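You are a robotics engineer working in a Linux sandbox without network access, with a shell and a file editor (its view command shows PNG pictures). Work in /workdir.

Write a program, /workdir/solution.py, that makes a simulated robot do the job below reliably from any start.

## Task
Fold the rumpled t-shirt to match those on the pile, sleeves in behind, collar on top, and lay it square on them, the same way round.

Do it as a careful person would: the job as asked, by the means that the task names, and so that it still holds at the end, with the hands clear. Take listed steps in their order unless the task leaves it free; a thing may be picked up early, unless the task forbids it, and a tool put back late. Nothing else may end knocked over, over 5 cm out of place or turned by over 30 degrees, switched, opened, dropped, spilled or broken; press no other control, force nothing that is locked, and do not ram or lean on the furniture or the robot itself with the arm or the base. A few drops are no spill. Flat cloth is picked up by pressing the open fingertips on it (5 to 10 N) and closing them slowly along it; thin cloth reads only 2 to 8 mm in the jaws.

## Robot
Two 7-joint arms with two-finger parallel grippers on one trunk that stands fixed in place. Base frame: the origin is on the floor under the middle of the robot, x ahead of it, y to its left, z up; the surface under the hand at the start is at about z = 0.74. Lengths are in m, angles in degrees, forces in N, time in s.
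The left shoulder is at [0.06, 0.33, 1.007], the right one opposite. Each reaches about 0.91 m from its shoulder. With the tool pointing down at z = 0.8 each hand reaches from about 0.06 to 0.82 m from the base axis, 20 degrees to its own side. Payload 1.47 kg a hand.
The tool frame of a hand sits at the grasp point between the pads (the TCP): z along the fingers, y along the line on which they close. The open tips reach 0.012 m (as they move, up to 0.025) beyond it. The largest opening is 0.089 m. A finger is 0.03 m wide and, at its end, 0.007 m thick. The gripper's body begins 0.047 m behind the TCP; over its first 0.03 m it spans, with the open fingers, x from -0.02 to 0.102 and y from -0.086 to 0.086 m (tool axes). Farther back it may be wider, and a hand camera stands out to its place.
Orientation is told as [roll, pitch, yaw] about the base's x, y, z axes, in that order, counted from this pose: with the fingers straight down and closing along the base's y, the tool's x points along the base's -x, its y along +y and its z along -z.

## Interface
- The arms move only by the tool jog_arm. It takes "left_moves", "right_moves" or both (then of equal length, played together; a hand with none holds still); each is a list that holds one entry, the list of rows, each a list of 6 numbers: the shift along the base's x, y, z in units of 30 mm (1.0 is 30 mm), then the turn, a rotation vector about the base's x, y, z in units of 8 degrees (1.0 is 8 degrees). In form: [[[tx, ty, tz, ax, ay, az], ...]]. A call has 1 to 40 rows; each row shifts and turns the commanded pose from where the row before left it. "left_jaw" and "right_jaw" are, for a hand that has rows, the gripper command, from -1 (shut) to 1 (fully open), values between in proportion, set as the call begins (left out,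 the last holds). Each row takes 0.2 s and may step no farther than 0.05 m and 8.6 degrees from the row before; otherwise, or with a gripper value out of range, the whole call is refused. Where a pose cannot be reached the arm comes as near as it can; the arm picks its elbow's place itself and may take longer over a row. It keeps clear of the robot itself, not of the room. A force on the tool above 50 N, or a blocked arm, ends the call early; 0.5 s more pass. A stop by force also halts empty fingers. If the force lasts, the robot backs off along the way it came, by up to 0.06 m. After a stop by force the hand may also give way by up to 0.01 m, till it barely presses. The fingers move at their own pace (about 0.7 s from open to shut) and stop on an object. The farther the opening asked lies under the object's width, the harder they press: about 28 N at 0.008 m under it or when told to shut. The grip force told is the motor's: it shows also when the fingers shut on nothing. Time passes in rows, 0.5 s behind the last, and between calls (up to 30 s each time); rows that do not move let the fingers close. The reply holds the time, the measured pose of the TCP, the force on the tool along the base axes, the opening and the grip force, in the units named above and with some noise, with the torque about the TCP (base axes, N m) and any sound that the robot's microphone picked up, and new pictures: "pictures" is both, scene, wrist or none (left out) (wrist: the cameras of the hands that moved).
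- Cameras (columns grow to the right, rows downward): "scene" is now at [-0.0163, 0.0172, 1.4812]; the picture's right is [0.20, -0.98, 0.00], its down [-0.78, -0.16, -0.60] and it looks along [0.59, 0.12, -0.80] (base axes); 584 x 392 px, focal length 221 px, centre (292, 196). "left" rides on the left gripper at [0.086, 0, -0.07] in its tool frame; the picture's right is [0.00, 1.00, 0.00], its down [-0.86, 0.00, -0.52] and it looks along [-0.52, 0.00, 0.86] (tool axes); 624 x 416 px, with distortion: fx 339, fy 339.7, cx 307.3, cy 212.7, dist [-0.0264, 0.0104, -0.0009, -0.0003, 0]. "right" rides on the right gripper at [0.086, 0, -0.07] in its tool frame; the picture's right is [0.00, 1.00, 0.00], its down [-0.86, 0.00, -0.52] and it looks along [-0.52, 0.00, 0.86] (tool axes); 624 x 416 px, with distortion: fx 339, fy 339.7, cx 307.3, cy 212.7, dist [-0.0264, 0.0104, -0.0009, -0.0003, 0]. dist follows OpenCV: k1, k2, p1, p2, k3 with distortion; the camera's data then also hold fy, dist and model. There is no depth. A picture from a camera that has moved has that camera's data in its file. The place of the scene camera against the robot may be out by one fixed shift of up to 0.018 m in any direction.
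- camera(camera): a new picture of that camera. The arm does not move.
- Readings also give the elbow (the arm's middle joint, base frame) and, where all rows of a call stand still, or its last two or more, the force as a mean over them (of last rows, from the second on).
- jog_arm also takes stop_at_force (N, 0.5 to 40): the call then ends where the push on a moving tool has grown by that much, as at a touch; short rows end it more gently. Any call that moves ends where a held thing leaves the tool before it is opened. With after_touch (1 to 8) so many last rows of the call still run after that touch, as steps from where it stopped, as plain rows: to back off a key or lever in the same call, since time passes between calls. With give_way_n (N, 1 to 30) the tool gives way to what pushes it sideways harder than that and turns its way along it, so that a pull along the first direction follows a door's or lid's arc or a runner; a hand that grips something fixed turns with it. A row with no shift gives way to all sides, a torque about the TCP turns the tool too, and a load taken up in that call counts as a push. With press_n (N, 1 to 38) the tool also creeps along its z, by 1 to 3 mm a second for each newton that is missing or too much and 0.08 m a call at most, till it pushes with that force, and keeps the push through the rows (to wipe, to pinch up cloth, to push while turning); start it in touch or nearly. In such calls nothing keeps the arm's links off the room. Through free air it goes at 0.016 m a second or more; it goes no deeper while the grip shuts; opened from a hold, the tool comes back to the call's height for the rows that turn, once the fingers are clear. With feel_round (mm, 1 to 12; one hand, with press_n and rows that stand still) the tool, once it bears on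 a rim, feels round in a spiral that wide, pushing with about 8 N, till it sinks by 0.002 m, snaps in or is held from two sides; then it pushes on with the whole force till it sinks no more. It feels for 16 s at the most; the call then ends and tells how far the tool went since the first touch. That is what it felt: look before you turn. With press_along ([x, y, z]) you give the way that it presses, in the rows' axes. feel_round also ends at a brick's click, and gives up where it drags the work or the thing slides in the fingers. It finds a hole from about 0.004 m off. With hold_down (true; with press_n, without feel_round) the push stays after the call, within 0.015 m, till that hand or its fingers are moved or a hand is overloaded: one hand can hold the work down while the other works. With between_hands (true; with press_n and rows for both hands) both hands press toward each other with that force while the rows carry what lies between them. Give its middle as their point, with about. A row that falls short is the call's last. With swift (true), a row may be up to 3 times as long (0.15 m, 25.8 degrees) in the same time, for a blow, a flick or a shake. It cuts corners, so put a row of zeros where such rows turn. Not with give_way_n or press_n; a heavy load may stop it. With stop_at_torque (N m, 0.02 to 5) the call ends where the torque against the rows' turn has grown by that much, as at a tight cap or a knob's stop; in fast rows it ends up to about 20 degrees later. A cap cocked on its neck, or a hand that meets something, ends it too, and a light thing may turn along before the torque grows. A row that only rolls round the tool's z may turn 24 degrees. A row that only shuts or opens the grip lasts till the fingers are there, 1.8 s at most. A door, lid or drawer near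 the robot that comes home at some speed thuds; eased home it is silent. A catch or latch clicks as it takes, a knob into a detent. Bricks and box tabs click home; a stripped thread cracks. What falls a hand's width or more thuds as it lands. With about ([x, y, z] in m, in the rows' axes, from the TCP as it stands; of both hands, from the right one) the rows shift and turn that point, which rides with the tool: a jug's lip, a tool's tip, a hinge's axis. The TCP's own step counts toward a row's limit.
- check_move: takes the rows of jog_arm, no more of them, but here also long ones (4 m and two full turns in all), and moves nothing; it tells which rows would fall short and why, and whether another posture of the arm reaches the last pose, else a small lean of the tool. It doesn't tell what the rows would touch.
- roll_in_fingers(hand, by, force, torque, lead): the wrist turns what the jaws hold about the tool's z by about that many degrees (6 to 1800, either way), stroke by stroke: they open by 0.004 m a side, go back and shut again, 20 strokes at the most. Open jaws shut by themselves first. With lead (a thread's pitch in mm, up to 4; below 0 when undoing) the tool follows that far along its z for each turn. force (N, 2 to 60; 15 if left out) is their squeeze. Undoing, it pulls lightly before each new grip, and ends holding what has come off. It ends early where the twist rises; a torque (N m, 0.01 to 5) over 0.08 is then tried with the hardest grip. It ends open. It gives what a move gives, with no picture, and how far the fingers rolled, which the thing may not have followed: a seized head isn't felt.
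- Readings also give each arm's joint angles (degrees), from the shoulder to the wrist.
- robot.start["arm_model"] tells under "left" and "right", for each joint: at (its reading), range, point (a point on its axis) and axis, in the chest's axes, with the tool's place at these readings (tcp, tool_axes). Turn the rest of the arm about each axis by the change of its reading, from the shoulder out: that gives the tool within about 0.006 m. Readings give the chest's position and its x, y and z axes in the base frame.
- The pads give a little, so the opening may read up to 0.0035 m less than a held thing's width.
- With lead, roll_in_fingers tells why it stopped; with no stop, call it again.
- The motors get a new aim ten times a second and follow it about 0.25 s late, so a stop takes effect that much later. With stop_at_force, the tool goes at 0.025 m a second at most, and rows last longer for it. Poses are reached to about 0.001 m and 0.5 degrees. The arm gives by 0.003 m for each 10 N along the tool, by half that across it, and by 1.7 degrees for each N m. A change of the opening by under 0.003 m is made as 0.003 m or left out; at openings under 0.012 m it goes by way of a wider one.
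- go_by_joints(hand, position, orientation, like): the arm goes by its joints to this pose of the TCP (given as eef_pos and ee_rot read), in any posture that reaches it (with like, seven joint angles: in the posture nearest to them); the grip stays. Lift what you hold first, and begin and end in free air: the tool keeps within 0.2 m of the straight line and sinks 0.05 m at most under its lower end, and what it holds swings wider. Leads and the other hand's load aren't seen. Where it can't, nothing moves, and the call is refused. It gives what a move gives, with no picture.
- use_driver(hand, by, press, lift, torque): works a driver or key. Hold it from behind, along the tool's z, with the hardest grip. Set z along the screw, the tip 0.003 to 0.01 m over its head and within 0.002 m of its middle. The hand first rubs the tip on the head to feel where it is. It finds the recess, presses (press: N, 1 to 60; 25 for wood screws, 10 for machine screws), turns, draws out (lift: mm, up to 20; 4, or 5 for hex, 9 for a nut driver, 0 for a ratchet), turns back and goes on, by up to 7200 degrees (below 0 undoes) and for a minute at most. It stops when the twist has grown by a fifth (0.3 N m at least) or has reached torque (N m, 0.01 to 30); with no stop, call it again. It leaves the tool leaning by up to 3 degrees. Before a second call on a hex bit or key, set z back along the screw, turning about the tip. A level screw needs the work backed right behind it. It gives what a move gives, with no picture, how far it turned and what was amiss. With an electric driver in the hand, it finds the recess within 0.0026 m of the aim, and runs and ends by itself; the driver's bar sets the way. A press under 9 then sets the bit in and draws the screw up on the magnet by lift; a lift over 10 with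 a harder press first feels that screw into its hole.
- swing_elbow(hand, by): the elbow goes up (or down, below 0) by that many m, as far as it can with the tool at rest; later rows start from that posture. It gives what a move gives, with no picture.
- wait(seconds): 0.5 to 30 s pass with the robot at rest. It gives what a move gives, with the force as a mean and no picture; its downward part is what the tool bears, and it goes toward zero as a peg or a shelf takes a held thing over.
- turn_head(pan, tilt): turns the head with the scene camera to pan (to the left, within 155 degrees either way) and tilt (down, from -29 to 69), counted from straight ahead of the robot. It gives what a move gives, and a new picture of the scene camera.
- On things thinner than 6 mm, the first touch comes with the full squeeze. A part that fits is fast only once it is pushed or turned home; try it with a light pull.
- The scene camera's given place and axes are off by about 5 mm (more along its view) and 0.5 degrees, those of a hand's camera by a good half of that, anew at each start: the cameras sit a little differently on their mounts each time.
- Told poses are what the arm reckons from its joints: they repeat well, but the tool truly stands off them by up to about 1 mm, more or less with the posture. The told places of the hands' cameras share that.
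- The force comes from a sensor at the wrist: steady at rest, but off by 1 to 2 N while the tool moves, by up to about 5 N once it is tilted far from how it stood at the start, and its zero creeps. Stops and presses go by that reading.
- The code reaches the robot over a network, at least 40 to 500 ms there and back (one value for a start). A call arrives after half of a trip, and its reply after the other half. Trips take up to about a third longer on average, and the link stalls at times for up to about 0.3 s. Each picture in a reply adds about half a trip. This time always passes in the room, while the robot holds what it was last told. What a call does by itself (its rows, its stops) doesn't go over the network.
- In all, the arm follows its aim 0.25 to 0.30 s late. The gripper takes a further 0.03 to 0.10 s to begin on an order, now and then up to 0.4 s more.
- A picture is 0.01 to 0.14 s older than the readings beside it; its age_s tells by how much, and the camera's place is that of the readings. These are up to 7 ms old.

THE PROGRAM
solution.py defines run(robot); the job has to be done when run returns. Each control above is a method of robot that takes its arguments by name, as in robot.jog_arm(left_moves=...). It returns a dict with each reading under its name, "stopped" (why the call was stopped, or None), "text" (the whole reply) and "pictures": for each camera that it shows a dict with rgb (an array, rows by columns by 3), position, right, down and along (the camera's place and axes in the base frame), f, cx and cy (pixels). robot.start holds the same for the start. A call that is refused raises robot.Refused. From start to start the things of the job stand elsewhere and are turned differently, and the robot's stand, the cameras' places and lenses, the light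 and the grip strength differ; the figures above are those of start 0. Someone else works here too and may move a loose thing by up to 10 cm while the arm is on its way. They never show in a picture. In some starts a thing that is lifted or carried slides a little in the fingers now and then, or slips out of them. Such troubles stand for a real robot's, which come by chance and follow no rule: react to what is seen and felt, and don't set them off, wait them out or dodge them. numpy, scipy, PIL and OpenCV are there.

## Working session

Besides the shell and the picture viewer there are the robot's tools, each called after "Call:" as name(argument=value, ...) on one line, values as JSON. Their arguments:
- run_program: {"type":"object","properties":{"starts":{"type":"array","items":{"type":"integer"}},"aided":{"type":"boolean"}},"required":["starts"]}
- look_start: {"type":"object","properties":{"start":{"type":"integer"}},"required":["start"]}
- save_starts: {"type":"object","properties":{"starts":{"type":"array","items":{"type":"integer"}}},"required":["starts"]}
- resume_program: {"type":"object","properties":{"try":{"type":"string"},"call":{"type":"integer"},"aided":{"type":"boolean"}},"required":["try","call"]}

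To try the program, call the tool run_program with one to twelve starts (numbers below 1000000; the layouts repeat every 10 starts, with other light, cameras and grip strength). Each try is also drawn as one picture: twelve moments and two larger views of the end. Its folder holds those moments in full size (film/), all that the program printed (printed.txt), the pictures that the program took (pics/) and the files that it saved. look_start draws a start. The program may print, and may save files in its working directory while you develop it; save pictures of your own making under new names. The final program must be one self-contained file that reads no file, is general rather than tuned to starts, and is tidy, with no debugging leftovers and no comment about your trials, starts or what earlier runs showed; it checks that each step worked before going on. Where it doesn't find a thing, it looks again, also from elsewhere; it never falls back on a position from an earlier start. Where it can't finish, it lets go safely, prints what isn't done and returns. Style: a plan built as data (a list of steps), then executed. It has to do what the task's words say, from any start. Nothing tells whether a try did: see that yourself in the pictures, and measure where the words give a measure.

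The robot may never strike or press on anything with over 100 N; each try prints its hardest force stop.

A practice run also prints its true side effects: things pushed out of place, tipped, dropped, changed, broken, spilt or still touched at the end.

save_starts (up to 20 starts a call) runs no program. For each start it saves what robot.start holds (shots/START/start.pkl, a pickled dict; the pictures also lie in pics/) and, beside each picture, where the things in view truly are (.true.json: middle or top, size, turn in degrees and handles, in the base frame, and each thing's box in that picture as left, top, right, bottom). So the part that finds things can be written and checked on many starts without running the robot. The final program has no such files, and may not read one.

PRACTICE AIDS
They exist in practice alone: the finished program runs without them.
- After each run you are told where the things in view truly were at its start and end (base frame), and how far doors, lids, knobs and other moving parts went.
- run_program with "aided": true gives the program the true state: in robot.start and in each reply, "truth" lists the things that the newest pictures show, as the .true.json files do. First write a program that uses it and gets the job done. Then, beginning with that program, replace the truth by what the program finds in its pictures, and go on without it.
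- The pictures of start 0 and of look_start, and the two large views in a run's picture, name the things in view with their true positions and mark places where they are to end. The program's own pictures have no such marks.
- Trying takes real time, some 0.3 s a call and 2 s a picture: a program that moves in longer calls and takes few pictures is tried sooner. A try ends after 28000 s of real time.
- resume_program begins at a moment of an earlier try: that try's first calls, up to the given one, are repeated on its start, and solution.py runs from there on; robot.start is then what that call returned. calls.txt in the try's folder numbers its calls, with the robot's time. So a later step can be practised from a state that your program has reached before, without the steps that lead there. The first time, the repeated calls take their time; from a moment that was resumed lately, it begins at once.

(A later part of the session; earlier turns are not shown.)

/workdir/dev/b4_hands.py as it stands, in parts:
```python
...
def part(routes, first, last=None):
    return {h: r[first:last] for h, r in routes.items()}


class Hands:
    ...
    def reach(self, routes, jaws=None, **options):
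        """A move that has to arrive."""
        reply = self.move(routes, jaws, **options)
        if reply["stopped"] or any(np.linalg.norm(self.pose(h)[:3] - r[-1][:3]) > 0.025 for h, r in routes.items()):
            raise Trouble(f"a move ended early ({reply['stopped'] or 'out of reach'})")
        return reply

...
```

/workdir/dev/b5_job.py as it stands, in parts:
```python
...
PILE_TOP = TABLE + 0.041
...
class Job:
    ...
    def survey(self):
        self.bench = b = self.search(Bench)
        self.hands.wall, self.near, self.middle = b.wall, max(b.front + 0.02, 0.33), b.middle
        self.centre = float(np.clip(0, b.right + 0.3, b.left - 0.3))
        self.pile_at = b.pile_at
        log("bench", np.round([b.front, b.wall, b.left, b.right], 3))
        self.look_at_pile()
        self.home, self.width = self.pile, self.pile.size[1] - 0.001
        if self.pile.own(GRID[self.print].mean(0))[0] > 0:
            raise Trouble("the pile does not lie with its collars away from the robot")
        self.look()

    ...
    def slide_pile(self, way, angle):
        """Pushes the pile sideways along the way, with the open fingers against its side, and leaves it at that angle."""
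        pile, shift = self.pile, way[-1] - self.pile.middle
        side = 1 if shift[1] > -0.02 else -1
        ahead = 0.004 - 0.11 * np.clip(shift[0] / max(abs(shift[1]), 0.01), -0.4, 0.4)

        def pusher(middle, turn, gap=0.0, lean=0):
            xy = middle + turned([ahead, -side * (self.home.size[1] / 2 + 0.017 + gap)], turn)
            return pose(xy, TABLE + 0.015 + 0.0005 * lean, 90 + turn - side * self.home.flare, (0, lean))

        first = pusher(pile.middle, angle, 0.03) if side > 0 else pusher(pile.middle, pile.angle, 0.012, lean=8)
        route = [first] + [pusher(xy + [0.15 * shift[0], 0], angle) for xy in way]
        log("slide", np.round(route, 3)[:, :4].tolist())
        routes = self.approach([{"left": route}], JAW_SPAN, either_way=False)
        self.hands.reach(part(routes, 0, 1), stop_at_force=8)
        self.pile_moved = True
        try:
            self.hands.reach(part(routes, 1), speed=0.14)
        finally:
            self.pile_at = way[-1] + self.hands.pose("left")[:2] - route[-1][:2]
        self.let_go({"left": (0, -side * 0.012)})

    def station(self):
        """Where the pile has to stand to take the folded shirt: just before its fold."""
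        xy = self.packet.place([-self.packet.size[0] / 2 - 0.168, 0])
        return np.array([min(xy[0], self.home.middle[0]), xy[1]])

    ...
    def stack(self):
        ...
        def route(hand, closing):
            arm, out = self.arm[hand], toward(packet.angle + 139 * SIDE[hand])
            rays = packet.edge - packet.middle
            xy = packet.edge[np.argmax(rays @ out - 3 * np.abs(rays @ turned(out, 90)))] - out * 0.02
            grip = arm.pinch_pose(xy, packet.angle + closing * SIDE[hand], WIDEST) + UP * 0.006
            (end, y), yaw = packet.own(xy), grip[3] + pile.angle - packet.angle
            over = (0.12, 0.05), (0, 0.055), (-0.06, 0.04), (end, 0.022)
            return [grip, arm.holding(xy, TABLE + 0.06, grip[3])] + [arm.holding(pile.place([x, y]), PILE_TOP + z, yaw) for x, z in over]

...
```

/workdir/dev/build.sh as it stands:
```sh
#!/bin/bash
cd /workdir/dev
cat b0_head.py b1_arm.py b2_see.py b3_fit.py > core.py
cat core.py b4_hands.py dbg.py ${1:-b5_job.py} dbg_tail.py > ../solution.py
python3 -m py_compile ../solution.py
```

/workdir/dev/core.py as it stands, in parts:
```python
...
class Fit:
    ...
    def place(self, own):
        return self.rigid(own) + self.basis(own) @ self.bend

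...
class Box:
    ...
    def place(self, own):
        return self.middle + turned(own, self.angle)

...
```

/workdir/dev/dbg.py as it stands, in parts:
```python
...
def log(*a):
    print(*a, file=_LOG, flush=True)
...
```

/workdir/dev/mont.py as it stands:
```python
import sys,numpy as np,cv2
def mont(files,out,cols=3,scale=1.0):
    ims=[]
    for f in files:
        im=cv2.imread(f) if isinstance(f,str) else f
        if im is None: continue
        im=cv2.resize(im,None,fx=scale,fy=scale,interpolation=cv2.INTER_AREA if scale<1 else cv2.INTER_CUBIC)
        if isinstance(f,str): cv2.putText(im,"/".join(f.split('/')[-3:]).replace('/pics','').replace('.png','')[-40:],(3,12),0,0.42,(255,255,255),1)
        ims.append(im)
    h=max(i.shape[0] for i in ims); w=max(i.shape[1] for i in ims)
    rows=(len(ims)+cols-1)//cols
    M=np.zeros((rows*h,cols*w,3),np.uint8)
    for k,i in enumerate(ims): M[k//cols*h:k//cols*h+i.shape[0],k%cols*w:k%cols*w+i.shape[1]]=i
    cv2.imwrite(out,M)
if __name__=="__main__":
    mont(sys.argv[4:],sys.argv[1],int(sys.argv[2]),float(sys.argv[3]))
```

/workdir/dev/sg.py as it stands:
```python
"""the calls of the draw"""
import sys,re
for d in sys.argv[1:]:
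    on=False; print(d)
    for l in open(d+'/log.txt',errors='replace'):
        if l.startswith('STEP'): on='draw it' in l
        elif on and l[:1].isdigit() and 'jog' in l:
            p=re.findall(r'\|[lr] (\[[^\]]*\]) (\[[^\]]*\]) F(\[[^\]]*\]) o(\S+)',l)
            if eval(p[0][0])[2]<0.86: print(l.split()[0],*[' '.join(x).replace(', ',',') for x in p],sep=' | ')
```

View /tmp/m.png

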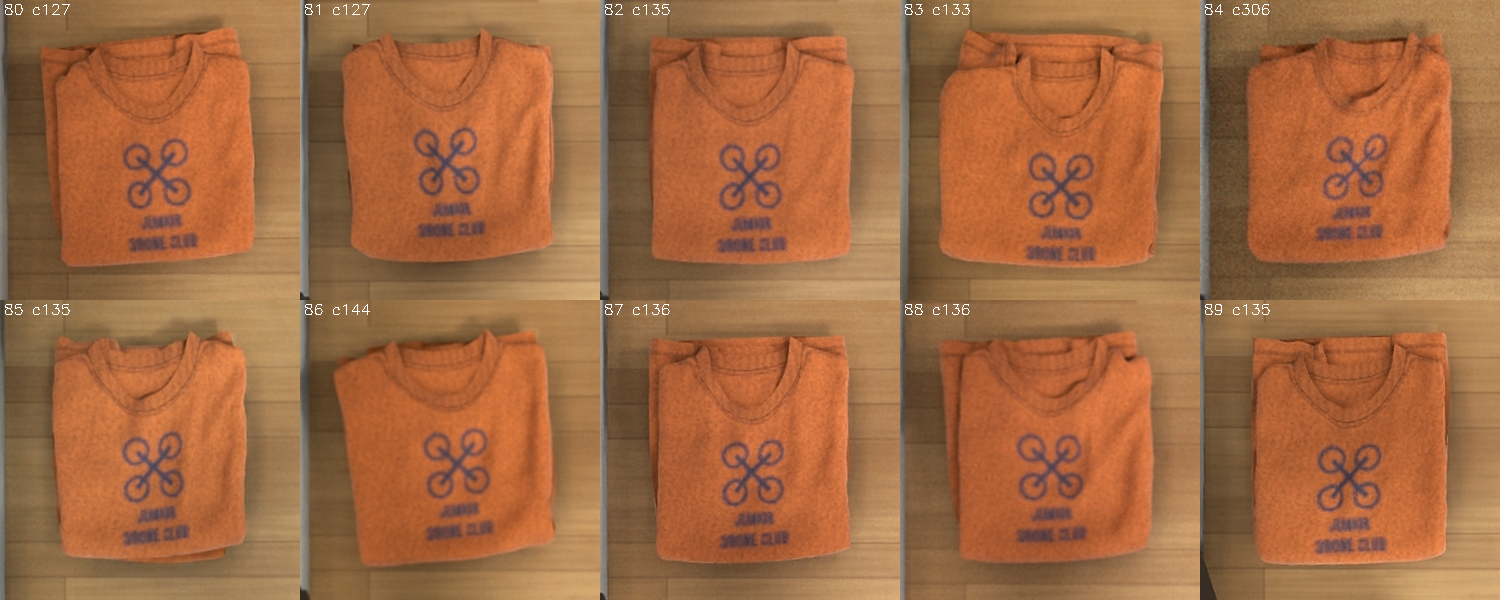

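```bash
cd /workdir/dev; sed -n '/STEP slide the pile back/,$p' ../runs/049_start86/log.txt | grep -av " truth" | head -12 | sed 's/|r .*//' | cut -c1-420; echo; sed -n '/STEP slide the pile up/,$p' ../runs/039_start69/log.txt | grep -a -B4 -A1 "passed" | sed 's/|r .*//' | cut -c1-420; echo 85;  sed -n '/STEP slide the pile up/,$p' ../runs/049_start85/log.txt | grep -a "piletruth\|STEP\|^pile\|^slide" | cut -c1-130; python3 sg.py ../runs/049_start85;  grep -a -A28 -m1 "STEP draw" ../runs/049_start84/log.txt | grep -a "^pile\|truth" | cut -c1-250
```

```text
STEP slide the pile back
slide [[0.455, -0.061, 0.755, 88.598], [0.555, 0.487, 0.755, 88.598]]
risk 0.0 {'left': (0, [4.0, -16.0, -0.0, 126.0, 0.0, 70.0, -87.0])}
129 go_by_joints t 366.7 real 8.8 stop None |l [0.4552, 0.3002, 1.0105] [-0.2, 0.0, 88.8] F[0.2, -0.4, 0.0] o0.0 g19.9 E[0.0309, 0.3339, 1.3029] J[6.1, -15.7, -1.5, 126.1, -0.5, 69.4, -86.5] 
130 jog_arm t 368.6 real 4.7 stop None |l [0.4559, -0.0608, 0.8151] [0.2, -0.2, 88.8] F[0.4, -0.3, 0.3] o0.0887 g0.0 E[0.2119, 0.2271, 1.241] J[29.5, 28.3, 16.8, 106.4, -10.8, 47.1, -39.4] 
131 jog_arm t 371.8 real 3.7 stop None |l [0.4544, -0.0616, 0.7544] [0.1, 0.0, 88.2] F[0.1, -0.4, -0.1] o0.0887 g0.0 E[0.233, 0.212, 1.218] J[30.6, 34.9, 15.2, 107.5, -13.5, 39.5, -38.1] 
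132 jog_arm t 376.0 real 77.1 stop stopped in row 18 (left hand): the force on the tool passed its limit at 50 N (the readings are from after the stop); the commanded pose is now the measured one |l [0.5353, 0.3771, 0.7552] [0.1, 0.0, 88.6] F[0.0, -0.5, 0.1] o0.0887 g0.1 E[0.2181, 0.3649, 1.2569] J[-15.6, 22.9, 9.6, 126.8, -7.2, 31.0, -91.9] 
TROUBLE a move ended early (stopped in row 18 (left hand): the force on the tool passed its limit at 50 N (the readings are from after the stop); the commanded pose is now the measured one)
133 jog_arm t 377.7 real 18.9 stop None |l [0.5345, 0.3765, 0.815] [0.0, 0.0, 88.5] F[0.1, -0.1, -0.1] o0.0887 g0.1 E[0.1819, 0.356, 1.2769] J[-16.8, 14.7, 11.3, 126.2, -4.5, 39.5, -93.9] 
134 jog_arm t 379.1 real 12.4 stop None |l [0.5346, 0.3766, 1.0097] [-0.1, 0.0, 88.5] F[0.1, -0.5, -0.2] o0.0887 g0.1 E[0.1121, 0.3351, 1.2999] J[-17.3, -0.1, 11.7, 110.0, 0.0, 70.1, -97.1] 
risk 0.0 {'left': (0, [-16.0, -41.0, -1.0, 138.0, 3.0, 52.0, -18.0])}
135 go_by_joints t 381.6 real 2.9 stop None |l [0.4342, 0.437, 1.1192] [-6.4, 29.8, 178.4] F[0.5, -0.4, 0.2] o0.0887 g0.1 E[-0.0861, 0.2901, 1.264] J[-15.8, -40.6, -1.2, 138.4, 2.7, 52.0, -18.0] 

94 jog_arm t 245.1 real 1.1 stop None |l [0.4067, 0.4951, 0.8164] [-0.2, -8.0, 93.7] F[0.4, 0.0, 0.0] o0.0884 g0.2 E[0.0989, 0.3489, 1.3021] J[-10.6, -1.9, -12.5, 148.2, -15.2, 31.6, -96.6] 
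   truth {'centre': [0.684, -0.04, 0.752], 'corners': [[0.578, 0.062, 0.762], [0.584, -0.141, 0.761], [0.811, -0.143, 0.742], [0.803, 0.056, 0.742]], 'top_z': 0.783, 'own_corners': [[0.795, 0.001, 0.749], [0.808, -0.068, 0.754], [0.681, 0.01, 0.747], [0.714, -0.073, 0.755]], 'lies_open': 0.27, 'neck': [0.789, -0.056, 0.752]}
95 jog_arm t 248.1 real 2.2 stop None |l [0.4071, 0.4948, 0.7569] [-0.7, -8.0, 93.7] F[0.5, 0.0, 0.4] o0.0884 g0.1 E[0.1528, 0.3599, 1.288] J[-11.1, 9.0, -12.8, 149.3, -16.3, 19.1, -94.7] 
   truth {'centre': [0.684, -0.04, 0.752], 'corners': [[0.578, 0.062, 0.762], [0.584, -0.141, 0.761], [0.811, -0.143, 0.742], [0.803, 0.056, 0.742]], 'top_z': 0.783, 'own_corners': [[0.795, 0.001, 0.749], [0.808, -0.068, 0.754], [0.681, 0.01, 0.747], [0.714, -0.073, 0.755]], 'lies_open': 0.27, 'neck': [0.789, -0.056, 0.752]}
96 jog_arm t 251.0 real 3.6 stop stopped in row 12 (left hand): the force on the tool passed its limit at 50 N (the readings are from after the stop); the commanded pose is now the measured one |l [0.4133, 0.2351, 0.7577] [-0.2, -8.0, 90.9] F[0.7, 0.0, 0.5] o0.0884 g0.0 E[0.1501, 0.3061, 1.29] J[12.9, 8.1, 4.1, 148.1, -18.3, 27.3, -55.7] 
   truth {'centre': [0.684, -0.04, 0.752], 'corners': [[0.578, 0.062, 0.762], [0.584, -0.141, 0.761], [0.811, -0.143, 0.742], [0.803, 0.056, 0.742]], 'top_z': 0.783, 'own_corners': [[0.795, 0.001, 0.749], [0.808, -0.068, 0.754], [0.681, 0.01, 0.747], [0.714, -0.073, 0.755]], 'lies_open': 0.27, 'neck': [0.789, -0.056, 0.752]}
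TROUBLE a move ended early (stopped in row 12 (left hand): the force on the tool passed its limit at 50 N (the readings are from after the stop); the commanded pose is now the measured one)
97 jog_arm t 252.6 real 1.5 stop None |l [0.4125, 0.2356, 0.8177] [-0.2, -7.9, 90.9] F[0.4, -0.1, 0.4] o0.0884 g0.0 E[0.096, 0.317, 1.3018] J[12.6, -2.7, 5.5, 147.5, -11.9, 38.2, -61.4] 
85
STEP slide the pile up to it
   piletruth {'centre': [0.504, 0.357, 0.771], 'size': [0.215, 0.244, 0.021], 'yaw': -89.0, 'tilt': 0, 'foot_top_z': [0.761, 0.781
   piletruth {'centre': [0.513, 0.362, 0.75], 'size': [0.215, 0.244, 0.021], 'yaw': -91.0, 'tilt': 0, 'foot_top_z': [0.738, 0.762]
pile [0.508 0.362] [0.231 0.207] angle 1.2 flare 3.1 jut 0.002 print 0.0038 [-0.042  0.009] creases 15
slide [[0.534, 0.495, 0.759, 94.271], [0.432, 0.328, 0.755, 94.249], [0.432, 0.088, 0.755, 94.249]]
pile [ 0.448 -0.03 ] [0.229 0.207] angle 1.9 flare 2.6 jut 0.006 print 0.0036 [-0.049  0.007] creases 16
STEP draw it onto the pile
pile [ 0.439 -0.038] [0.237 0.207] angle -0.7 flare 1.1 jut 0.006 print 0.0054 [-0.042 -0.003] creases 19
STEP pat it smooth
pile [ 0.438 -0.039] [0.237 0.207] angle -1.2 flare 1.2 jut 0.006 print 0.0056 [-0.042 -0.002] creases 9
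STEP slide the pile back
slide [[0.426, -0.19, 0.755, 88.078], [0.506, 0.241, 0.755, 88.078]]
   piletruth {'centre': [0.494, 0.366, 0.771], 'size': [0.215, 0.244, 0.021], 'yaw': -90.0, 'tilt': 0, 'foot_top_z': [0.761, 0.781
   piletruth {'centre': [0.516, 0.362, 0.75], 'size': [0.215, 0.244, 0.021], 'yaw': -89.0, 'tilt': 0, 'foot_top_z': [0.738, 0.762]
pile [0.505 0.36 ] [0.237 0.205] angle 1.0 flare 1.4 jut 0.008 print 0.0041 [-0.043 -0.004] creases 16
../runs/049_start85
104 | [0.6033,0.0509,0.8286] [0.0,0.0,-109.0] [0.2,0.5,0.3] 0.0605 | [0.6123,-0.1031,0.8278] [-0.1,0.1,111.1] [-0.5,-0.2,-0.9] 0.0605
105 | [0.6045,0.0506,0.7771] [0.0,0.0,-109.0] [1.2,0.1,3.7] 0.0605 | [0.6132,-0.103,0.7759] [-0.1,0.1,111.1] [-0.5,-0.3,-0.7] 0.0605
106 | [0.6046,0.0512,0.7762] [0.2,-0.1,-108.5] [1.1,1.2,4.5] 0.0605 | [0.6137,-0.1023,0.7692] [-0.5,0.1,111.1] [-1.0,-0.7,2.5] 0.0608
107 | [0.605,0.051,0.7749] [0.3,0.0,-108.5] [1.2,1.4,4.4] 0.0605 | [0.6152,-0.1018,0.7679] [-0.7,0.1,111.1] [-0.2,-0.3,4.3] 0.0608
108 | [0.6054,0.0493,0.7728] [0.6,-0.3,-108.6] [1.3,0.1,5.8] 0.0076 | [0.6158,-0.0998,0.7731] [-1.1,0.1,111.1] [1.6,2.1,6.1] 0.01
109 | [0.6009,0.0522,0.8147] [-0.7,0.1,-108.8] [0.4,-2.0,-0.2] 0.0076 | [0.609,-0.1043,0.8133] [0.7,-0.1,111.1] [-0.7,1.5,-0.7] 0.0097
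110 | [0.3534,0.0481,0.8221] [0.2,0.2,-108.2] [0.8,-0.9,0.2] 0.0076 | [0.3666,-0.1077,0.8226] [0.0,0.0,112.2] [-0.8,0.6,0.0] 0.0097
   truth {'centre': [0.727, 0.003, 0.753], 'corners': [[0.635, 0.117, 0.753], [0.619, -0.104, 0.747], [0.848, -0.098, 0.749], [0.844, 0.108, 0.744]], 'top_z': 0.792, 'own_corners': [[0.831, 0.047, 0.754], [0.835, -0.028, 0.755], [0.738, 0.025, 0.748]
   truth {'centre': [0.727, 0.003, 0.753], 'corners': [[0.635, 0.117, 0.753], [0.619, -0.104, 0.747], [0.848, -0.098, 0.749], [0.844, 0.108, 0.744]], 'top_z': 0.792, 'own_corners': [[0.831, 0.047, 0.754], [0.835, -0.028, 0.755], [0.738, 0.025, 0.748]
   truth {'centre': [0.727, 0.003, 0.753], 'corners': [[0.635, 0.117, 0.753], [0.619, -0.104, 0.747], [0.848, -0.098, 0.749], [0.844, 0.108, 0.744]], 'top_z': 0.792, 'own_corners': [[0.831, 0.047, 0.754], [0.835, -0.028, 0.755], [0.738, 0.025, 0.748]
   truth {'centre': [0.727, 0.003, 0.751], 'corners': [[0.636, 0.116, 0.755], [0.619, -0.104, 0.745], [0.848, -0.098, 0.749], [0.844, 0.108, 0.744]], 'top_z': 0.792, 'own_corners': [[0.831, 0.047, 0.753], [0.835, -0.028, 0.755], [0.738, 0.025, 0.748]
   truth {'centre': [0.727, 0.003, 0.751], 'corners': [[0.637, 0.115, 0.757], [0.619, -0.102, 0.742], [0.848, -0.098, 0.749], [0.844, 0.108, 0.744]], 'top_z': 0.792, 'own_corners': [[0.831, 0.047, 0.753], [0.835, -0.028, 0.755], [0.738, 0.025, 0.748]
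   truth {'centre': [0.723, 0.003, 0.75], 'corners': [[0.658, 0.11, 0.748], [0.649, -0.094, 0.765], [0.845, -0.099, 0.75], [0.843, 0.108, 0.745]], 'top_z': 0.786, 'own_corners': [[0.83, 0.047, 0.753], [0.835, -0.031, 0.755], [0.734, 0.025, 0.747], [0
   truth {'centre': [0.711, 0.002, 0.764], 'corners': [[0.644, -0.098, 0.807], [0.83, -0.102, 0.751], [0.833, 0.105, 0.745], [0.651, 0.111, 0.784]], 'top_z': 0.827, 'own_corners': [[0.818, 0.043, 0.754], [0.82, -0.033, 0.755], [0.721, 0.023, 0.747], 
   truth {'centre': [0.452, 0.018, 0.793], 'corners': [[0.387, 0.128, 0.793], [0.381, -0.086, 0.817], [0.576, -0.087, 0.794], [0.578, 0.121, 0.789]], 'top_z': 0.837, 'own_corners': [[0.562, 0.06, 0.792], [0.564, -0.013, 0.791], [0.467, 0.038, 0.787],
   truth {'centre': [0.451, 0.018, 0.793], 'corners': [[0.356, 0.124, 0.813], [0.352, -0.088, 0.803], [0.576, -0.087, 0.794], [0.577, 0.122, 0.788]], 'top_z': 0.823, 'own_corners': [[0.561, 0.061, 0.792], [0.563, -0.013, 0.791], [0.467, 0.038, 0.787]
   truth {'centre': [0.451, 0.018, 0.793], 'corners': [[0.356, 0.124, 0.813], [0.352, -0.088, 0.803], [0.576, -0.087, 0.794], [0.577, 0.122, 0.788]], 'top_z': 0.823, 'own_corners': [[0.561, 0.061, 0.792], [0.563, -0.013, 0.791], [0.467, 0.038, 0.787]
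   truth {'centre': [0.451, 0.018, 0.793], 'corners': [[0.356, 0.124, 0.813], [0.352, -0.088, 0.803], [0.576, -0.087, 0.794], [0.577, 0.122, 0.788]], 'top_z': 0.823, 'own_corners': [[0.561, 0.061, 0.792], [0.563, -0.013, 0.791], [0.467, 0.038, 0.787]
   truth {'centre': [0.451, 0.018, 0.793], 'corners': [[0.356, 0.124, 0.813], [0.352, -0.088, 0.803], [0.576, -0.087, 0.794], [0.577, 0.122, 0.788]], 'top_z': 0.823, 'own_corners': [[0.561, 0.061, 0.792], [0.563, -0.013, 0.791], [0.467, 0.038, 0.787]
   truth {'centre': [0.451, 0.018, 0.793], 'corners': [[0.356, 0.124, 0.813], [0.352, -0.088, 0.803], [0.576, -0.087, 0.794], [0.577, 0.122, 0.788]], 'top_z': 0.823, 'own_corners': [[0.561, 0.061, 0.792], [0.563, -0.013, 0.791], [0.467, 0.038, 0.787]
```

```bash
cd /workdir/dev; cat > sl.py <<'E'
"""how well the slides arrive"""
import sys,re,ast,numpy as np
from core import turned
num=lambda l:[float(x) for x in re.findall(r'-?\d+\.\d*',l)]
F=[];B=[]
for d in sys.argv[1:]:
    step=''; R=None; bad=False
    for l in open(d+'/log.txt',errors='replace'):
        if l.startswith('STEP'): step=l[5:]; bad=False
        elif l.startswith('TROUBLE'): bad=True
        elif l.startswith('packet'): pk=num(l)
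        elif l.startswith('slide '): R=np.array(ast.literal_eval(l[6:])); before=last
        elif l.startswith('pile '):
            last=num(l)
            if R is not None and not bad:
                s=R[-1,0]-R[0,0]; got=last[0]-before[0]
                (F if 'up' in step else B).append((round(s*1e3),round(got*1e3),round((got-s)*1e3),round((R[0,1]-R[1,1])*1e3),round(last[4]-before[4],1),round(R[-1,3]-R[0,3],1),d[-11:-8],d[-2:]))
            R=None
print('pusher dx, pile dx, diff, leg1, dang')
for r in sorted(F): print(*r)
print()
print([r[:2] for r in sorted(B)])
E
python3 sl.py ../runs/039_start* ../runs/044_start* ../runs/049_start*
```

```text
pusher dx, pile dx, diff, leg1, dang
-153 -105 48 311 0.1 -1.1 039 61
-152 -103 49 319 1.4 1.5 049 81
-137 -102 35 318 4.6 1.1 039 66
-135 -118 17 318 -0.1 -4.2 044 71
-126 -86 40 277 1.5 0.7 039 64
-122 -87 35 284 0.0 -0.8 049 80
-119 -89 30 285 1.4 0.8 044 74
-115 -87 28 331 3.3 0.0 049 88
-112 -78 34 267 -0.5 0.2 049 84
-111 -83 28 270 1.9 0.9 039 60
-111 -81 30 323 -0.5 -0.9 049 87
-109 -73 36 191 0.8 0.7 039 65
-109 -67 42 284 1.3 1.3 044 70
-106 -90 16 265 -3.3 -4.1 049 84
-106 -77 29 338 -0.3 -1.2 044 78
-102 -88 14 308 -1.6 -4.1 039 67
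-102 -60 42 167 0.7 -0.0 049 85
-98 -84 14 304 -1.0 -2.1 044 76
-98 -69 29 310 0.5 0.3 039 68
-97 -74 23 289 -1.5 -3.2 049 86
-96 -73 23 322 3.2 0.5 044 77
-94 -58 36 175 -1.4 -3.1 044 75
-62 -37 25 307 2.3 -0.3 044 72
-60 -33 27 305 2.9 2.1 049 82
-58 -31 27 303 6.5 2.4 039 62
-57 -37 20 182 -0.2 0.2 049 83
-44 -38 6 190 -3.0 -2.8 039 63
-38 -38 0 162 -6.5 -4.6 044 73
-2 -6 -4 166 -2.4 -1.3 044 79
2 -5 -7 159 -4.7 -4.5 049 89
3 4 1 154 -0.5 -1.3 039 69

[(-5, -5), (4, -4), (17, 22), (31, 18), (38, 36), (45, 27), (45, 41), (46, 39), (47, 34), (47, 38), (64, 49), (73, 69), (80, 67), (84, 80), (86, 74), (88, 75), (94, 81), (95, 78), (98, 85), (101, 90), (103, 82), (104, 82), (105, 90), (107, 90), (107, 91), (107, 97), (108, 88), (119, 105), (122, 110), (131, 108), (140, 116)]
```

```bash
cd /workdir/dev; grep -av truth ../runs/049_start84/log.txt | sed -n '/STEP slide the pile up/,/AFRESH/p' | head -60 | grep -a "^pile\|^packet" | head -6; python3 - <<'E'
import cv2
from mont import mont
d='../runs/049_start84/'
mont([d+'c097_right.png',d+'c110_right.png',d+'c110_left.png'],'/tmp/m.png',3,0.8)
E
for d in ../runs/0{39,44,49}_start?[0146]; do grep -a "^bench\|^packet" $d/log.txt | sed -n '1p;$p' | cut -c1-40 | tr '\n' ' '; echo; done
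```

```text
pile [0.555 0.508] [0.228 0.206] angle 1.4 flare 3.0 jut 0.003 print 0.0039 [-0.042  0.008] creases 15
pile [0.465 0.019] [0.23  0.207] angle -1.9 flare 2.7 jut 0.004 print 0.0031 [-0.047  0.007] creases 17
packet [0.735 0.004] [0.225 0.228] angle -2.6 flare 0.6 jut 0.011 print 0.0051 [-0.022 -0.009] creases 40
packet [0.735 0.004] [0.225 0.228] angle -2.6 flare 0.6 jut 0.011 print 0.0051 [-0.022 -0.009] creases 40
pile [0.461 0.02 ] [0.234 0.237] angle -1.0 flare -1.8 jut 0.003 print 0.0048 [-0.044 -0.012] creases 21
pile [0.547 0.51 ] [0.228 0.207] angle 1.5 flare 3.5 jut 0.004 print 0.0039 [-0.042  0.008] creases 16
bench [ 0.35   0.686  0.408 -0.324] packet [0.737 0.019] [0.233 0.215] angle 
bench [ 0.398  0.786  0.51  -0.228] packet [0.753 0.07 ] [0.226 0.212] angle 
bench [ 0.344  0.682  0.408 -0.328] packet [0.71  0.013] [0.216 0.219] angle 
bench [ 0.348  0.776  0.502 -0.23 ] packet [0.712 0.07 ] [0.233 0.21 ] angle 
bench [ 0.352  0.692  0.412 -0.328] packet [0.738 0.008] [0.223 0.208] angle 
bench [ 0.396  0.782  0.506 -0.232] packet [0.75  0.046] [0.226 0.21 ] angle 
bench [ 0.344  0.684  0.408 -0.324] packet [0.719 0.003] [0.217 0.194] angle 
bench [ 0.35   0.792  0.514 -0.232] packet [0.741 0.074] [0.228 0.227] angle 
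bench [ 0.348  0.682  0.408 -0.326] packet [ 0.725 -0.001] [0.228 0.217] ang 
bench [ 0.396  0.788  0.51  -0.226] packet [0.75  0.075] [0.214 0.22 ] angle 
bench [ 0.35   0.686  0.408 -0.324] packet [0.728 0.023] [0.224 0.216] angle 
bench [ 0.35   0.782  0.506 -0.226] packet [0.747 0.082] [0.231 0.218] angle 
```

View /tmp/m.png

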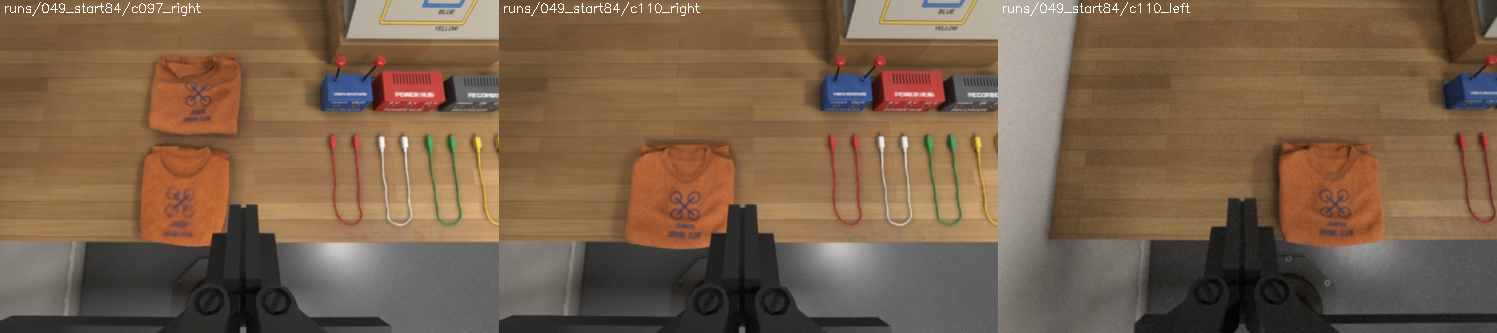

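```bash
cd /workdir/dev; cp b5_job.py old_b5_049.py; python3 - <<'E'
s=open('b5_job.py').read()
def rep(a,b):
    global s
    assert s.count(a)==1,a
    s=s.replace(a,b)
rep("""        ahead = 0.004 - 0.11 * np.clip(shift[0] / max(abs(shift[1]), 0.01), -0.4, 0.4)
""","""        ahead = 0.004 - 0.11 * np.clip(shift[0] / max(abs(shift[1]), 0.01), -0.4, 0.4)
        slip = [shift[0] * (0.2 if side > 0 else 0.32), 0]
""")
rep("TABLE + 0.015 + 0.0005 * lean","TABLE + 0.017 + 0.0003 * lean")
rep("pusher(xy + [0.15 * shift[0], 0], angle)","pusher(xy + slip, angle)")
rep("self.hands.reach(part(routes, 1), speed=0.14)","self.hands.reach(part(routes, 1), speed=0.14, stop_at_force=20)")
rep("return np.array([min(xy[0], self.home.middle[0]), xy[1]])","return np.array([min(max(xy[0], self.bench.front + 0.075), self.home.middle[0]), xy[1]])")
rep("self.pile, self.pile.size[1] - 0.001","self.pile, self.pile.size[1] - 0.005")
rep("pile.place([x, y]), PILE_TOP + z, yaw)","pile.place([x, 0.96 * y + 0.003]), PILE_TOP + z, yaw)")
open('b5_job.py','w').write(s)
E
./build.sh; python3 -m pyflakes --version; python3 -c "import numpy,scipy,cv2;print(numpy.__version__,scipy.__version__,cv2.__version__)"
```

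```text
2.3.5 1.16.1 4.12.0
python3.13: No module named pyflakes
```

Call:
run_program(starts=[90,91,92,93,94,95,96,97,98,99], aided=true)

```text
start 90: the program ran to its end; ended at 1140 s after 418 calls; force stops 0; side effects: club pile was pushed out of place; picture: runs/050_start90/film.png
truly, at the start (base frame, m): rumpled orange t-shirt middle [0.573, 0.05, 0.766], its own corners (two of the hem, then the upper outer ends) [[0.518, 0.027, 0.746], [0.544, 0.074, 0.742], [0.583, 0.017, 0.741], [0.569, 0.196, 0.747]], the middle of its top edge [0.612, 0.089, 0.742], 20% lying open; red plug middle [0.598, -0.35, 0.746], turned -90.0 degrees
truly, at the end (base frame, m): rumpled orange t-shirt middle [0.745, 0.014, 0.755], its own corners (two of the hem, then the upper outer ends) [[0.858, 0.028, 0.746], [0.838, -0.047, 0.753], [0.741, 0.034, 0.745], [0.787, 0.003, 0.756]], the middle of its top edge [0.785, -0.005, 0.771], 26% lying open; folded orange t-shirt middle [0.608, 0.515, 0.771], turned -87.0 degrees; folded orange t-shirt middle [0.618, 0.516, 0.75], turned -85.0 degrees
Not done, from this step on: slide the pile up to it (it did not come out right).
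The pile is not back in its place.

start 91: the program ran to its end; ended at 401 s after 152 calls; force stops 0; side effects: none; picture: runs/050_start91/film.png
truly, at the start (base frame, m): rumpled orange t-shirt middle [0.662, 0.251, 0.766], its own corners (two of the hem, then the upper outer ends) [[0.611, 0.219, 0.746], [0.63, 0.27, 0.742], [0.677, 0.219, 0.741], [0.637, 0.395, 0.747]], the middle of its top edge [0.695, 0.295, 0.742], 20% lying open; folded orange t-shirt middle [0.605, 0.607, 0.771], turned -89.0 degrees
truly, at the end (base frame, m): rumpled orange t-shirt middle [0.761, 0.075, 0.756], its own corners (two of the hem, then the upper outer ends) [[0.866, 0.065, 0.75], [0.849, -0.004, 0.754], [0.714, 0.051, 0.751], [0.785, 0.035, 0.762]], the middle of its top edge [0.848, 0.034, 0.746], 22% lying open; folded orange t-shirt middle [0.626, 0.632, 0.771], turned -62.0 degrees; folded orange t-shirt middle [0.634, 0.63, 0.75], turned -65.0 degrees
Not done, from this step on: slide the pile up to it (it did not come out right).
The pile is not back in its place.

start 92: the program ran to its end; ended at 1416 s after 521 calls; force stops 0; side effects: club pile was pushed out of place; picture: runs/050_start92/film.png
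truly, at the start (base frame, m): rumpled orange t-shirt middle [0.518, 0.03, 0.766], its own corners (two of the hem, then the upper outer ends) [[0.46, 0.018, 0.746], [0.494, 0.059, 0.742], [0.521, -0.004, 0.741], [0.545, 0.174, 0.747]], the middle of its top edge [0.565, 0.06, 0.742], 20% lying open; folded orange t-shirt middle [0.455, 0.507, 0.771], turned -89.0 degrees; folded orange t-shirt middle [0.463, 0.512, 0.75], turned -91.0 degrees; red plug middle [0.498, -0.35, 0.746], turned -90.0 degrees
truly, at the end (base frame, m): rumpled orange t-shirt middle [0.669, -0.002, 0.753], its own corners (two of the hem, then the upper outer ends) [[0.785, 0.027, 0.752], [0.786, -0.038, 0.748], [0.658, -0.048, 0.749], [0.685, 0.059, 0.749]], the middle of its top edge [0.728, -0.01, 0.765], 26% lying open; folded orange t-shirt middle [0.403, 0.009, 0.771], turned -92.0 degrees; folded orange t-shirt middle [0.411, 0.007, 0.75], turned -93.0 degrees

start 93: the program ran to its end; ended at 412 s after 134 calls; force stops 0; side effects: none; picture: runs/050_start93/film.png
truly, at the start (base frame, m): rumpled orange t-shirt middle [0.525, 0.011, 0.766], its own corners (two of the hem, then the upper outer ends) [[0.471, -0.014, 0.746], [0.495, 0.034, 0.742], [0.536, -0.022, 0.741], [0.517, 0.157, 0.747]], the middle of its top edge [0.563, 0.051, 0.742], 21% lying open; red plug middle [0.498, -0.45, 0.746], turned -90.0 degrees; folded orange t-shirt middle [0.455, 0.407, 0.771], turned -89.0 degrees; folded orange t-shirt middle [0.463, 0.412, 0.75], turned -91.0 degrees
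truly, at the end (base frame, m): rumpled orange t-shirt middle [0.44, 0.427, 0.791], its own corners (two of the hem, then the upper outer ends) [[0.568, 0.46, 0.79], [0.567, 0.381, 0.789], [0.461, 0.456, 0.789], [0.429, 0.52, 0.79]], the middle of its top edge [0.545, 0.428, 0.789], 29% lying open; folded orange t-shirt middle [0.45, 0.406, 0.771], turned -88.0 degrees; folded orange t-shirt middle [0.46, 0.404, 0.75], turned -90.0 degrees
Done: the shirt lies folded on the pile.

start 94: the program ran to its end; ended at 1479 s after 521 calls; force stops 0; side effects: club tee is still touched; picture: runs/050_start94/film.png
truly, at the start (base frame, m): rumpled orange t-shirt middle [0.633, 0.122, 0.766], its own corners (two of the hem, then the upper outer ends) [[0.581, 0.092, 0.746], [0.601, 0.142, 0.742], [0.647, 0.09, 0.741], [0.613, 0.266, 0.747]], the middle of its top edge [0.668, 0.164, 0.742], 20% lying open
truly, at the end (base frame, m): rumpled orange t-shirt middle [0.567, -0.041, 0.745], its own corners (two of the hem, then the upper outer ends) [[0.808, 0.028, 0.76], [0.827, -0.169, 0.75], [0.462, -0.177, 0.741], [0.423, 0.026, 0.771]], the middle of its top edge [0.349, -0.022, 0.742], 72% lying open; red plug middle [0.598, -0.35, 0.746], turned -90.0 degrees

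start 95: the program ran to its end; ended at 438 s after 147 calls; force stops 0; side effects: none; picture: runs/050_start95/film.png
truly, at the start (base frame, m): rumpled orange t-shirt middle [0.476, -0.044, 0.766], its own corners (two of the hem, then the upper outer ends) [[0.417, -0.043, 0.746], [0.459, -0.011, 0.742], [0.472, -0.079, 0.741], [0.534, 0.09, 0.747]], the middle of its top edge [0.528, -0.025, 0.742], 20% lying open; folded orange t-shirt middle [0.504, 0.357, 0.771], turned -89.0 degrees; folded orange t-shirt middle [0.513, 0.362, 0.75], turned -91.0 degrees; red plug middle [0.548, -0.5, 0.746], turned -90.0 degrees
truly, at the end (base frame, m): rumpled orange t-shirt middle [0.677, -0.06, 0.756], its own corners (two of the hem, then the upper outer ends) [[0.781, 0.003, 0.75], [0.789, -0.108, 0.752], [0.704, -0.06, 0.748], [0.678, -0.075, 0.759]], the middle of its top edge [0.767, -0.032, 0.746], 24% lying open; folded orange t-shirt middle [0.528, 0.379, 0.771], turned -63.0 degrees; folded orange t-shirt middle [0.537, 0.377, 0.75], turned -67.0 degrees
Not done, from this step on: slide the pile up to it (it did not come out right).
The pile is not back in its place.

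start 96: the program ran to its end; ended at 1466 s after 505 calls; force stops 0; side effects: none; picture: runs/050_start96/film.png
truly, at the start (base frame, m): rumpled orange t-shirt middle [0.623, 0.22, 0.766], its own corners (two of the hem, then the upper outer ends) [[0.583, 0.176, 0.746], [0.588, 0.23, 0.742], [0.646, 0.193, 0.741], [0.563, 0.353, 0.747]], the middle of its top edge [0.644, 0.271, 0.742], 20% lying open; red plug middle [0.598, -0.25, 0.746], turned -90.0 degrees; folded orange t-shirt middle [0.554, 0.607, 0.771], turned -89.0 degrees; folded orange t-shirt middle [0.563, 0.612, 0.75], turned -91.0 degrees
truly, at the end (base frame, m): rumpled orange t-shirt middle [0.559, 0.629, 0.79], its own corners (two of the hem, then the upper outer ends) [[0.676, 0.667, 0.791], [0.675, 0.575, 0.791], [0.568, 0.615, 0.791], [0.598, 0.614, 0.793]], the middle of its top edge [0.669, 0.629, 0.788], 30% lying open; folded orange t-shirt middle [0.562, 0.606, 0.771], turned -88.0 degrees; folded orange t-shirt middle [0.57, 0.605, 0.75], turned -89.0 degrees
Done: the shirt lies folded on the pile.

start 97: the program ran to its end; ended at 1602 s after 522 calls; force stops 0; side effects: club tee is still touched; picture: runs/050_start97/film.png
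truly, at the start (base frame, m): rumpled orange t-shirt middle [0.564, 0.232, 0.766], its own corners (two of the hem, then the upper outer ends) [[0.506, 0.22, 0.746], [0.54, 0.261, 0.742], [0.568, 0.198, 0.741], [0.59, 0.376, 0.747]], the middle of its top edge [0.61, 0.262, 0.742], 20% lying open; folded orange t-shirt middle [0.505, 0.607, 0.771], turned -89.0 degrees; folded orange t-shirt middle [0.513, 0.612, 0.75], turned -91.0 degrees; red plug middle [0.548, -0.25, 0.746], turned -90.0 degrees
truly, at the end (base frame, m): rumpled orange t-shirt middle [0.54, 0.066, 0.746], its own corners (two of the hem, then the upper outer ends) [[0.781, 0.226, 0.742], [0.793, -0.066, 0.742], [0.414, -0.08, 0.741], [0.385, 0.208, 0.76]], the middle of its top edge [0.336, 0.058, 0.744], 83% lying open; red plug middle [0.548, -0.25, 0.746], turned -90.0 degrees; folded orange t-shirt middle [0.508, 0.604, 0.771], turned -90.0 degrees; folded orange t-shirt middle [0.513, 0.603, 0.75], turned -90.0 degrees

start 98: the program ran to its end; ended at 432 s after 136 calls; force stops 0; side effects: none; picture: runs/050_start98/film.png
truly, at the start (base frame, m): rumpled orange t-shirt middle [0.574, 0.21, 0.766], its own corners (two of the hem, then the upper outer ends) [[0.532, 0.168, 0.746], [0.539, 0.222, 0.742], [0.596, 0.183, 0.741], [0.519, 0.345, 0.747]], the middle of its top edge [0.597, 0.26, 0.742], 21% lying open; red plug middle [0.548, -0.25, 0.746], turned -90.0 degrees
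truly, at the end (base frame, m): rumpled orange t-shirt middle [0.492, 0.642, 0.791], its own corners (two of the hem, then the upper outer ends) [[0.613, 0.701, 0.792], [0.603, 0.596, 0.787], [0.526, 0.675, 0.787], [0.466, 0.713, 0.787]], the middle of its top edge [0.605, 0.635, 0.788], 28% lying open; folded orange t-shirt middle [0.508, 0.608, 0.771], turned -88.0 degrees; folded orange t-shirt middle [0.515, 0.607, 0.75], turned -89.0 degrees
Done: the shirt lies folded on the pile.

start 99: the program ran to its end; ended at 1427 s after 521 calls; force stops 0; side effects: club pile was pushed out of place; picture: runs/050_start99/film.png
truly, at the start (base frame, m): rumpled orange t-shirt middle [0.473, -0.092, 0.766], its own corners (two of the hem, then the upper outer ends) [[0.42, -0.121, 0.746], [0.442, -0.071, 0.742], [0.486, -0.125, 0.741], [0.457, 0.053, 0.747]], the middle of its top edge [0.508, -0.051, 0.742], 20% lying open; folded orange t-shirt middle [0.404, 0.357, 0.771], turned -89.0 degrees; folded orange t-shirt middle [0.413, 0.362, 0.75], turned -91.0 degrees; red plug middle [0.448, -0.5, 0.746], turned -90.0 degrees
truly, at the end (base frame, m): rumpled orange t-shirt middle [0.376, -0.052, 0.793], its own corners (two of the hem, then the upper outer ends) [[0.502, -0.019, 0.795], [0.507, -0.103, 0.792], [0.355, -0.091, 0.786], [0.4, -0.091, 0.803]], the middle of its top edge [0.474, -0.041, 0.787], 30% lying open; folded orange t-shirt middle [0.404, -0.051, 0.771], turned -88.0 degrees; folded orange t-shirt middle [0.419, -0.048, 0.75], turned -88.0 degrees; red plug middle [0.448, -0.5, 0.746], turned -90.0 degrees
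```

```bash
cd /workdir/dev; python3 story.py ../runs/050_start* | sed 's/ a[0-9]* o[0-9]*//g; s/ h[0-9]*//g; s/ b[0-9]* c[0-9]* t[0-9/]*//g; s/ j-\?[0-9]* d-\?[0-9]*//g' | cut -c1-900
```

```text
90: |@8 OPEN |@22 OPEN |@37 HEM |L@51 |R@63 |COL@75 |FETCH@87 |STACK@98 |PAT@111 |BACK@120 TROUBLE jog_arm was refused: controller brok AFRESH leave it neat on pile |OFF@127 |@140 OPEN |@154 OPEN |@168 OPEN |@182 HEM SIDE |@196 HEM |@210 SLEEVES |@224 HEM |@238 OPEN |@252 OPEN |@266 OPEN |@280 HEM |@294 HEM SIDE |@308 HEM |L@322 |R@334 |COL@346 |FETCH@358 AFRESH slide pile up to it |BACK@369 |BACK@377 |BACK@385 END slide pile up to it it did not come out  |BACK@393 |BACK@401 |BACK@409
91: |@8 OPEN |@23 OPEN |@37 HEM |@53 SLEEVES |@67 HEM |L@81 |R@93 |COL@105 |FETCH@118 AFRESH slide pile up to it |BACK@131 |BACK@139 |BACK@147 TROUBLE armsave no clear way for that END slide pile up to it it did not come out  |BACK@149 TROUBLE armsave no clear way for that |BACK@150 TROUBLE armsave no clear way for that |BACK@151 TROUBLE armsave no clear way for that
92: |@8 OPEN |@23 OPEN |@38 HEM |L@52 |R@64 |COL@77 |FETCH@89 |STACK@103 AFRESH draw it onto pile |OFF@118 |BACK@129 |@139 OPEN HANG |@149 OPEN |@164 OPEN |@180 OPEN |@196 HEM SIDE |@211 HEM |@225 SLEEVES |@241 HEM |L@255 |R@267 |COL@280 |FETCH@292 |STACK@306 |PAT@320 |BACK@330 AFRESH leave it neat on pile |OFF@338 |@351 OPEN |@366 OPEN |@381 OPEN |@396 HEM SIDE |@411 HEM |@425 HEM |@439 SLEEVES |@455 HEM |L@469 |R@481 |COL@494 |FETCH@506 |STACK@520 ERR Traceback (most recent call last):
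93: |@9 OPEN |@24 OPEN |@39 HEM |L@53 |R@66 |COL@78 |FETCH@90 |STACK@101 |PAT@115 |BACK@126 END None
94: |@8 OPEN |@22 OPEN |@36 HEM |L@50 |R@62 |COL@74 |FETCH@86 |STACK@97 |PAT@110 |BACK@119 AFRESH leave it neat on pile |OFF@127 |@140 OPEN |@154 OPEN |@168 OPEN |@182 HEM SIDE |@196 HEM |L@210 |R@222 |COL@234 |FETCH@246 |STACK@257 |PAT@270 |BACK@279 AFRESH leave it neat on pile |OFF@287 |@300 OPEN |@314 OPEN |@328 HEM SIDE |@342 HEM |L@356 |R@368 |COL@380 |FETCH@392 |STACK@403 |PAT@417 |BACK@426 AFRESH leave it neat on pile |OFF@434 |@447 OPEN |@462 OPEN |@476 OPEN |@490 HEM |L@504 |R@516 ERR Traceback (most recent call last):
95: |@9 OPEN |@25 OPEN |@41 HEM |L@55 |R@68 |COL@80 |FETCH@92 AFRESH slide pile up to it |BACK@105 |BACK@113 |BACK@121 END slide pile up to it it did not come out  |BACK@129 |BACK@137 TROUBLE armsave no clear way for that |BACK@139
96: |@8 OPEN |@23 OPEN |@38 HEM |L@52 |R@64 |COL@77 |FETCH@89 |STACK@103 |PAT@117 |BACK@127 TROUBLE jog_arm was refused: controller brok AFRESH leave it neat on pile |OFF@134 |@147 OPEN |@162 OPEN |@177 OPEN |@192 HEM |L@206 |R@218 |COL@231 |FETCH@243 |STACK@257 |PAT@271 |BACK@281 AFRESH leave it neat on pile |OFF@289 |@302 OPEN |@317 OPEN HANG |@328 OPEN TROUBLE cloth slipped out of fingers |@344 OPEN |@359 OPEN |@375 OPEN |@391 HEM |L@405 |R@417 |COL@430 |FETCH@443 |FETCH@457 |STACK@472 |PAT@486 |BACK@496 END None
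97: |@9 OPEN |@24 OPEN |@39 HEM |L@53 |R@65 |COL@78 |FETCH@90 |STACK@104 |PAT@118 |BACK@128 TROUBLE jog_arm was refused: controller brok AFRESH leave it neat on pile |OFF@136 |BACK@147 |@157 OPEN |@172 OPEN |@187 OPEN TROUBLE cloth slipped out of fingers |@203 OPEN |@218 OPEN |@233 HEM SIDE |@248 HEM |L@262 |R@274 |COL@287 |FETCH@299 |STACK@313 |PAT@327 |BACK@337 AFRESH leave it neat on pile |OFF@345 |@358 OPEN |@373 OPEN |@388 HEM |@402 SLEEVES |@417 HEM |L@431 |R@443 AFRESH fold right side in |@459 OPEN |@474 OPEN |@489 HEM |@503 HEM |@517 SLEEVES ERR Traceback (most recent call last):
98: |@9 OPEN |@24 OPEN |@39 HEM |L@53 |R@65 |COL@78 |FETCH@90 |STACK@104 |PAT@118 |BACK@128 END None
99: |@9 OPEN |@24 OPEN |@40 HEM |@54 SLEEVES |@69 HEM |L@83 |R@96 |COL@108 |FETCH@120 |STACK@131 |PAT@145 AFRESH pat it smooth |OFF@156 |BACK@167 |@177 OPEN HANG |@188 OPEN |@203 OPEN |@218 HEM |L@232 AFRESH fold left side in |@248 HEM |@262 SLEEVES |L@277 |R@290 |COL@302 AFRESH fold collar end over |@315 UNFOLD |@330 OPEN |@345 OPEN |@360 HEM SIDE |@376 HEM MISSED ['right'] |@396 SIDE |@411 HEM |@426 SLEEVES |@442 HEM |L@456 |R@469 |COL@481 |FETCH@493 |STACK@504 |PAT@519 ERR Traceback (most recent call last):
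```

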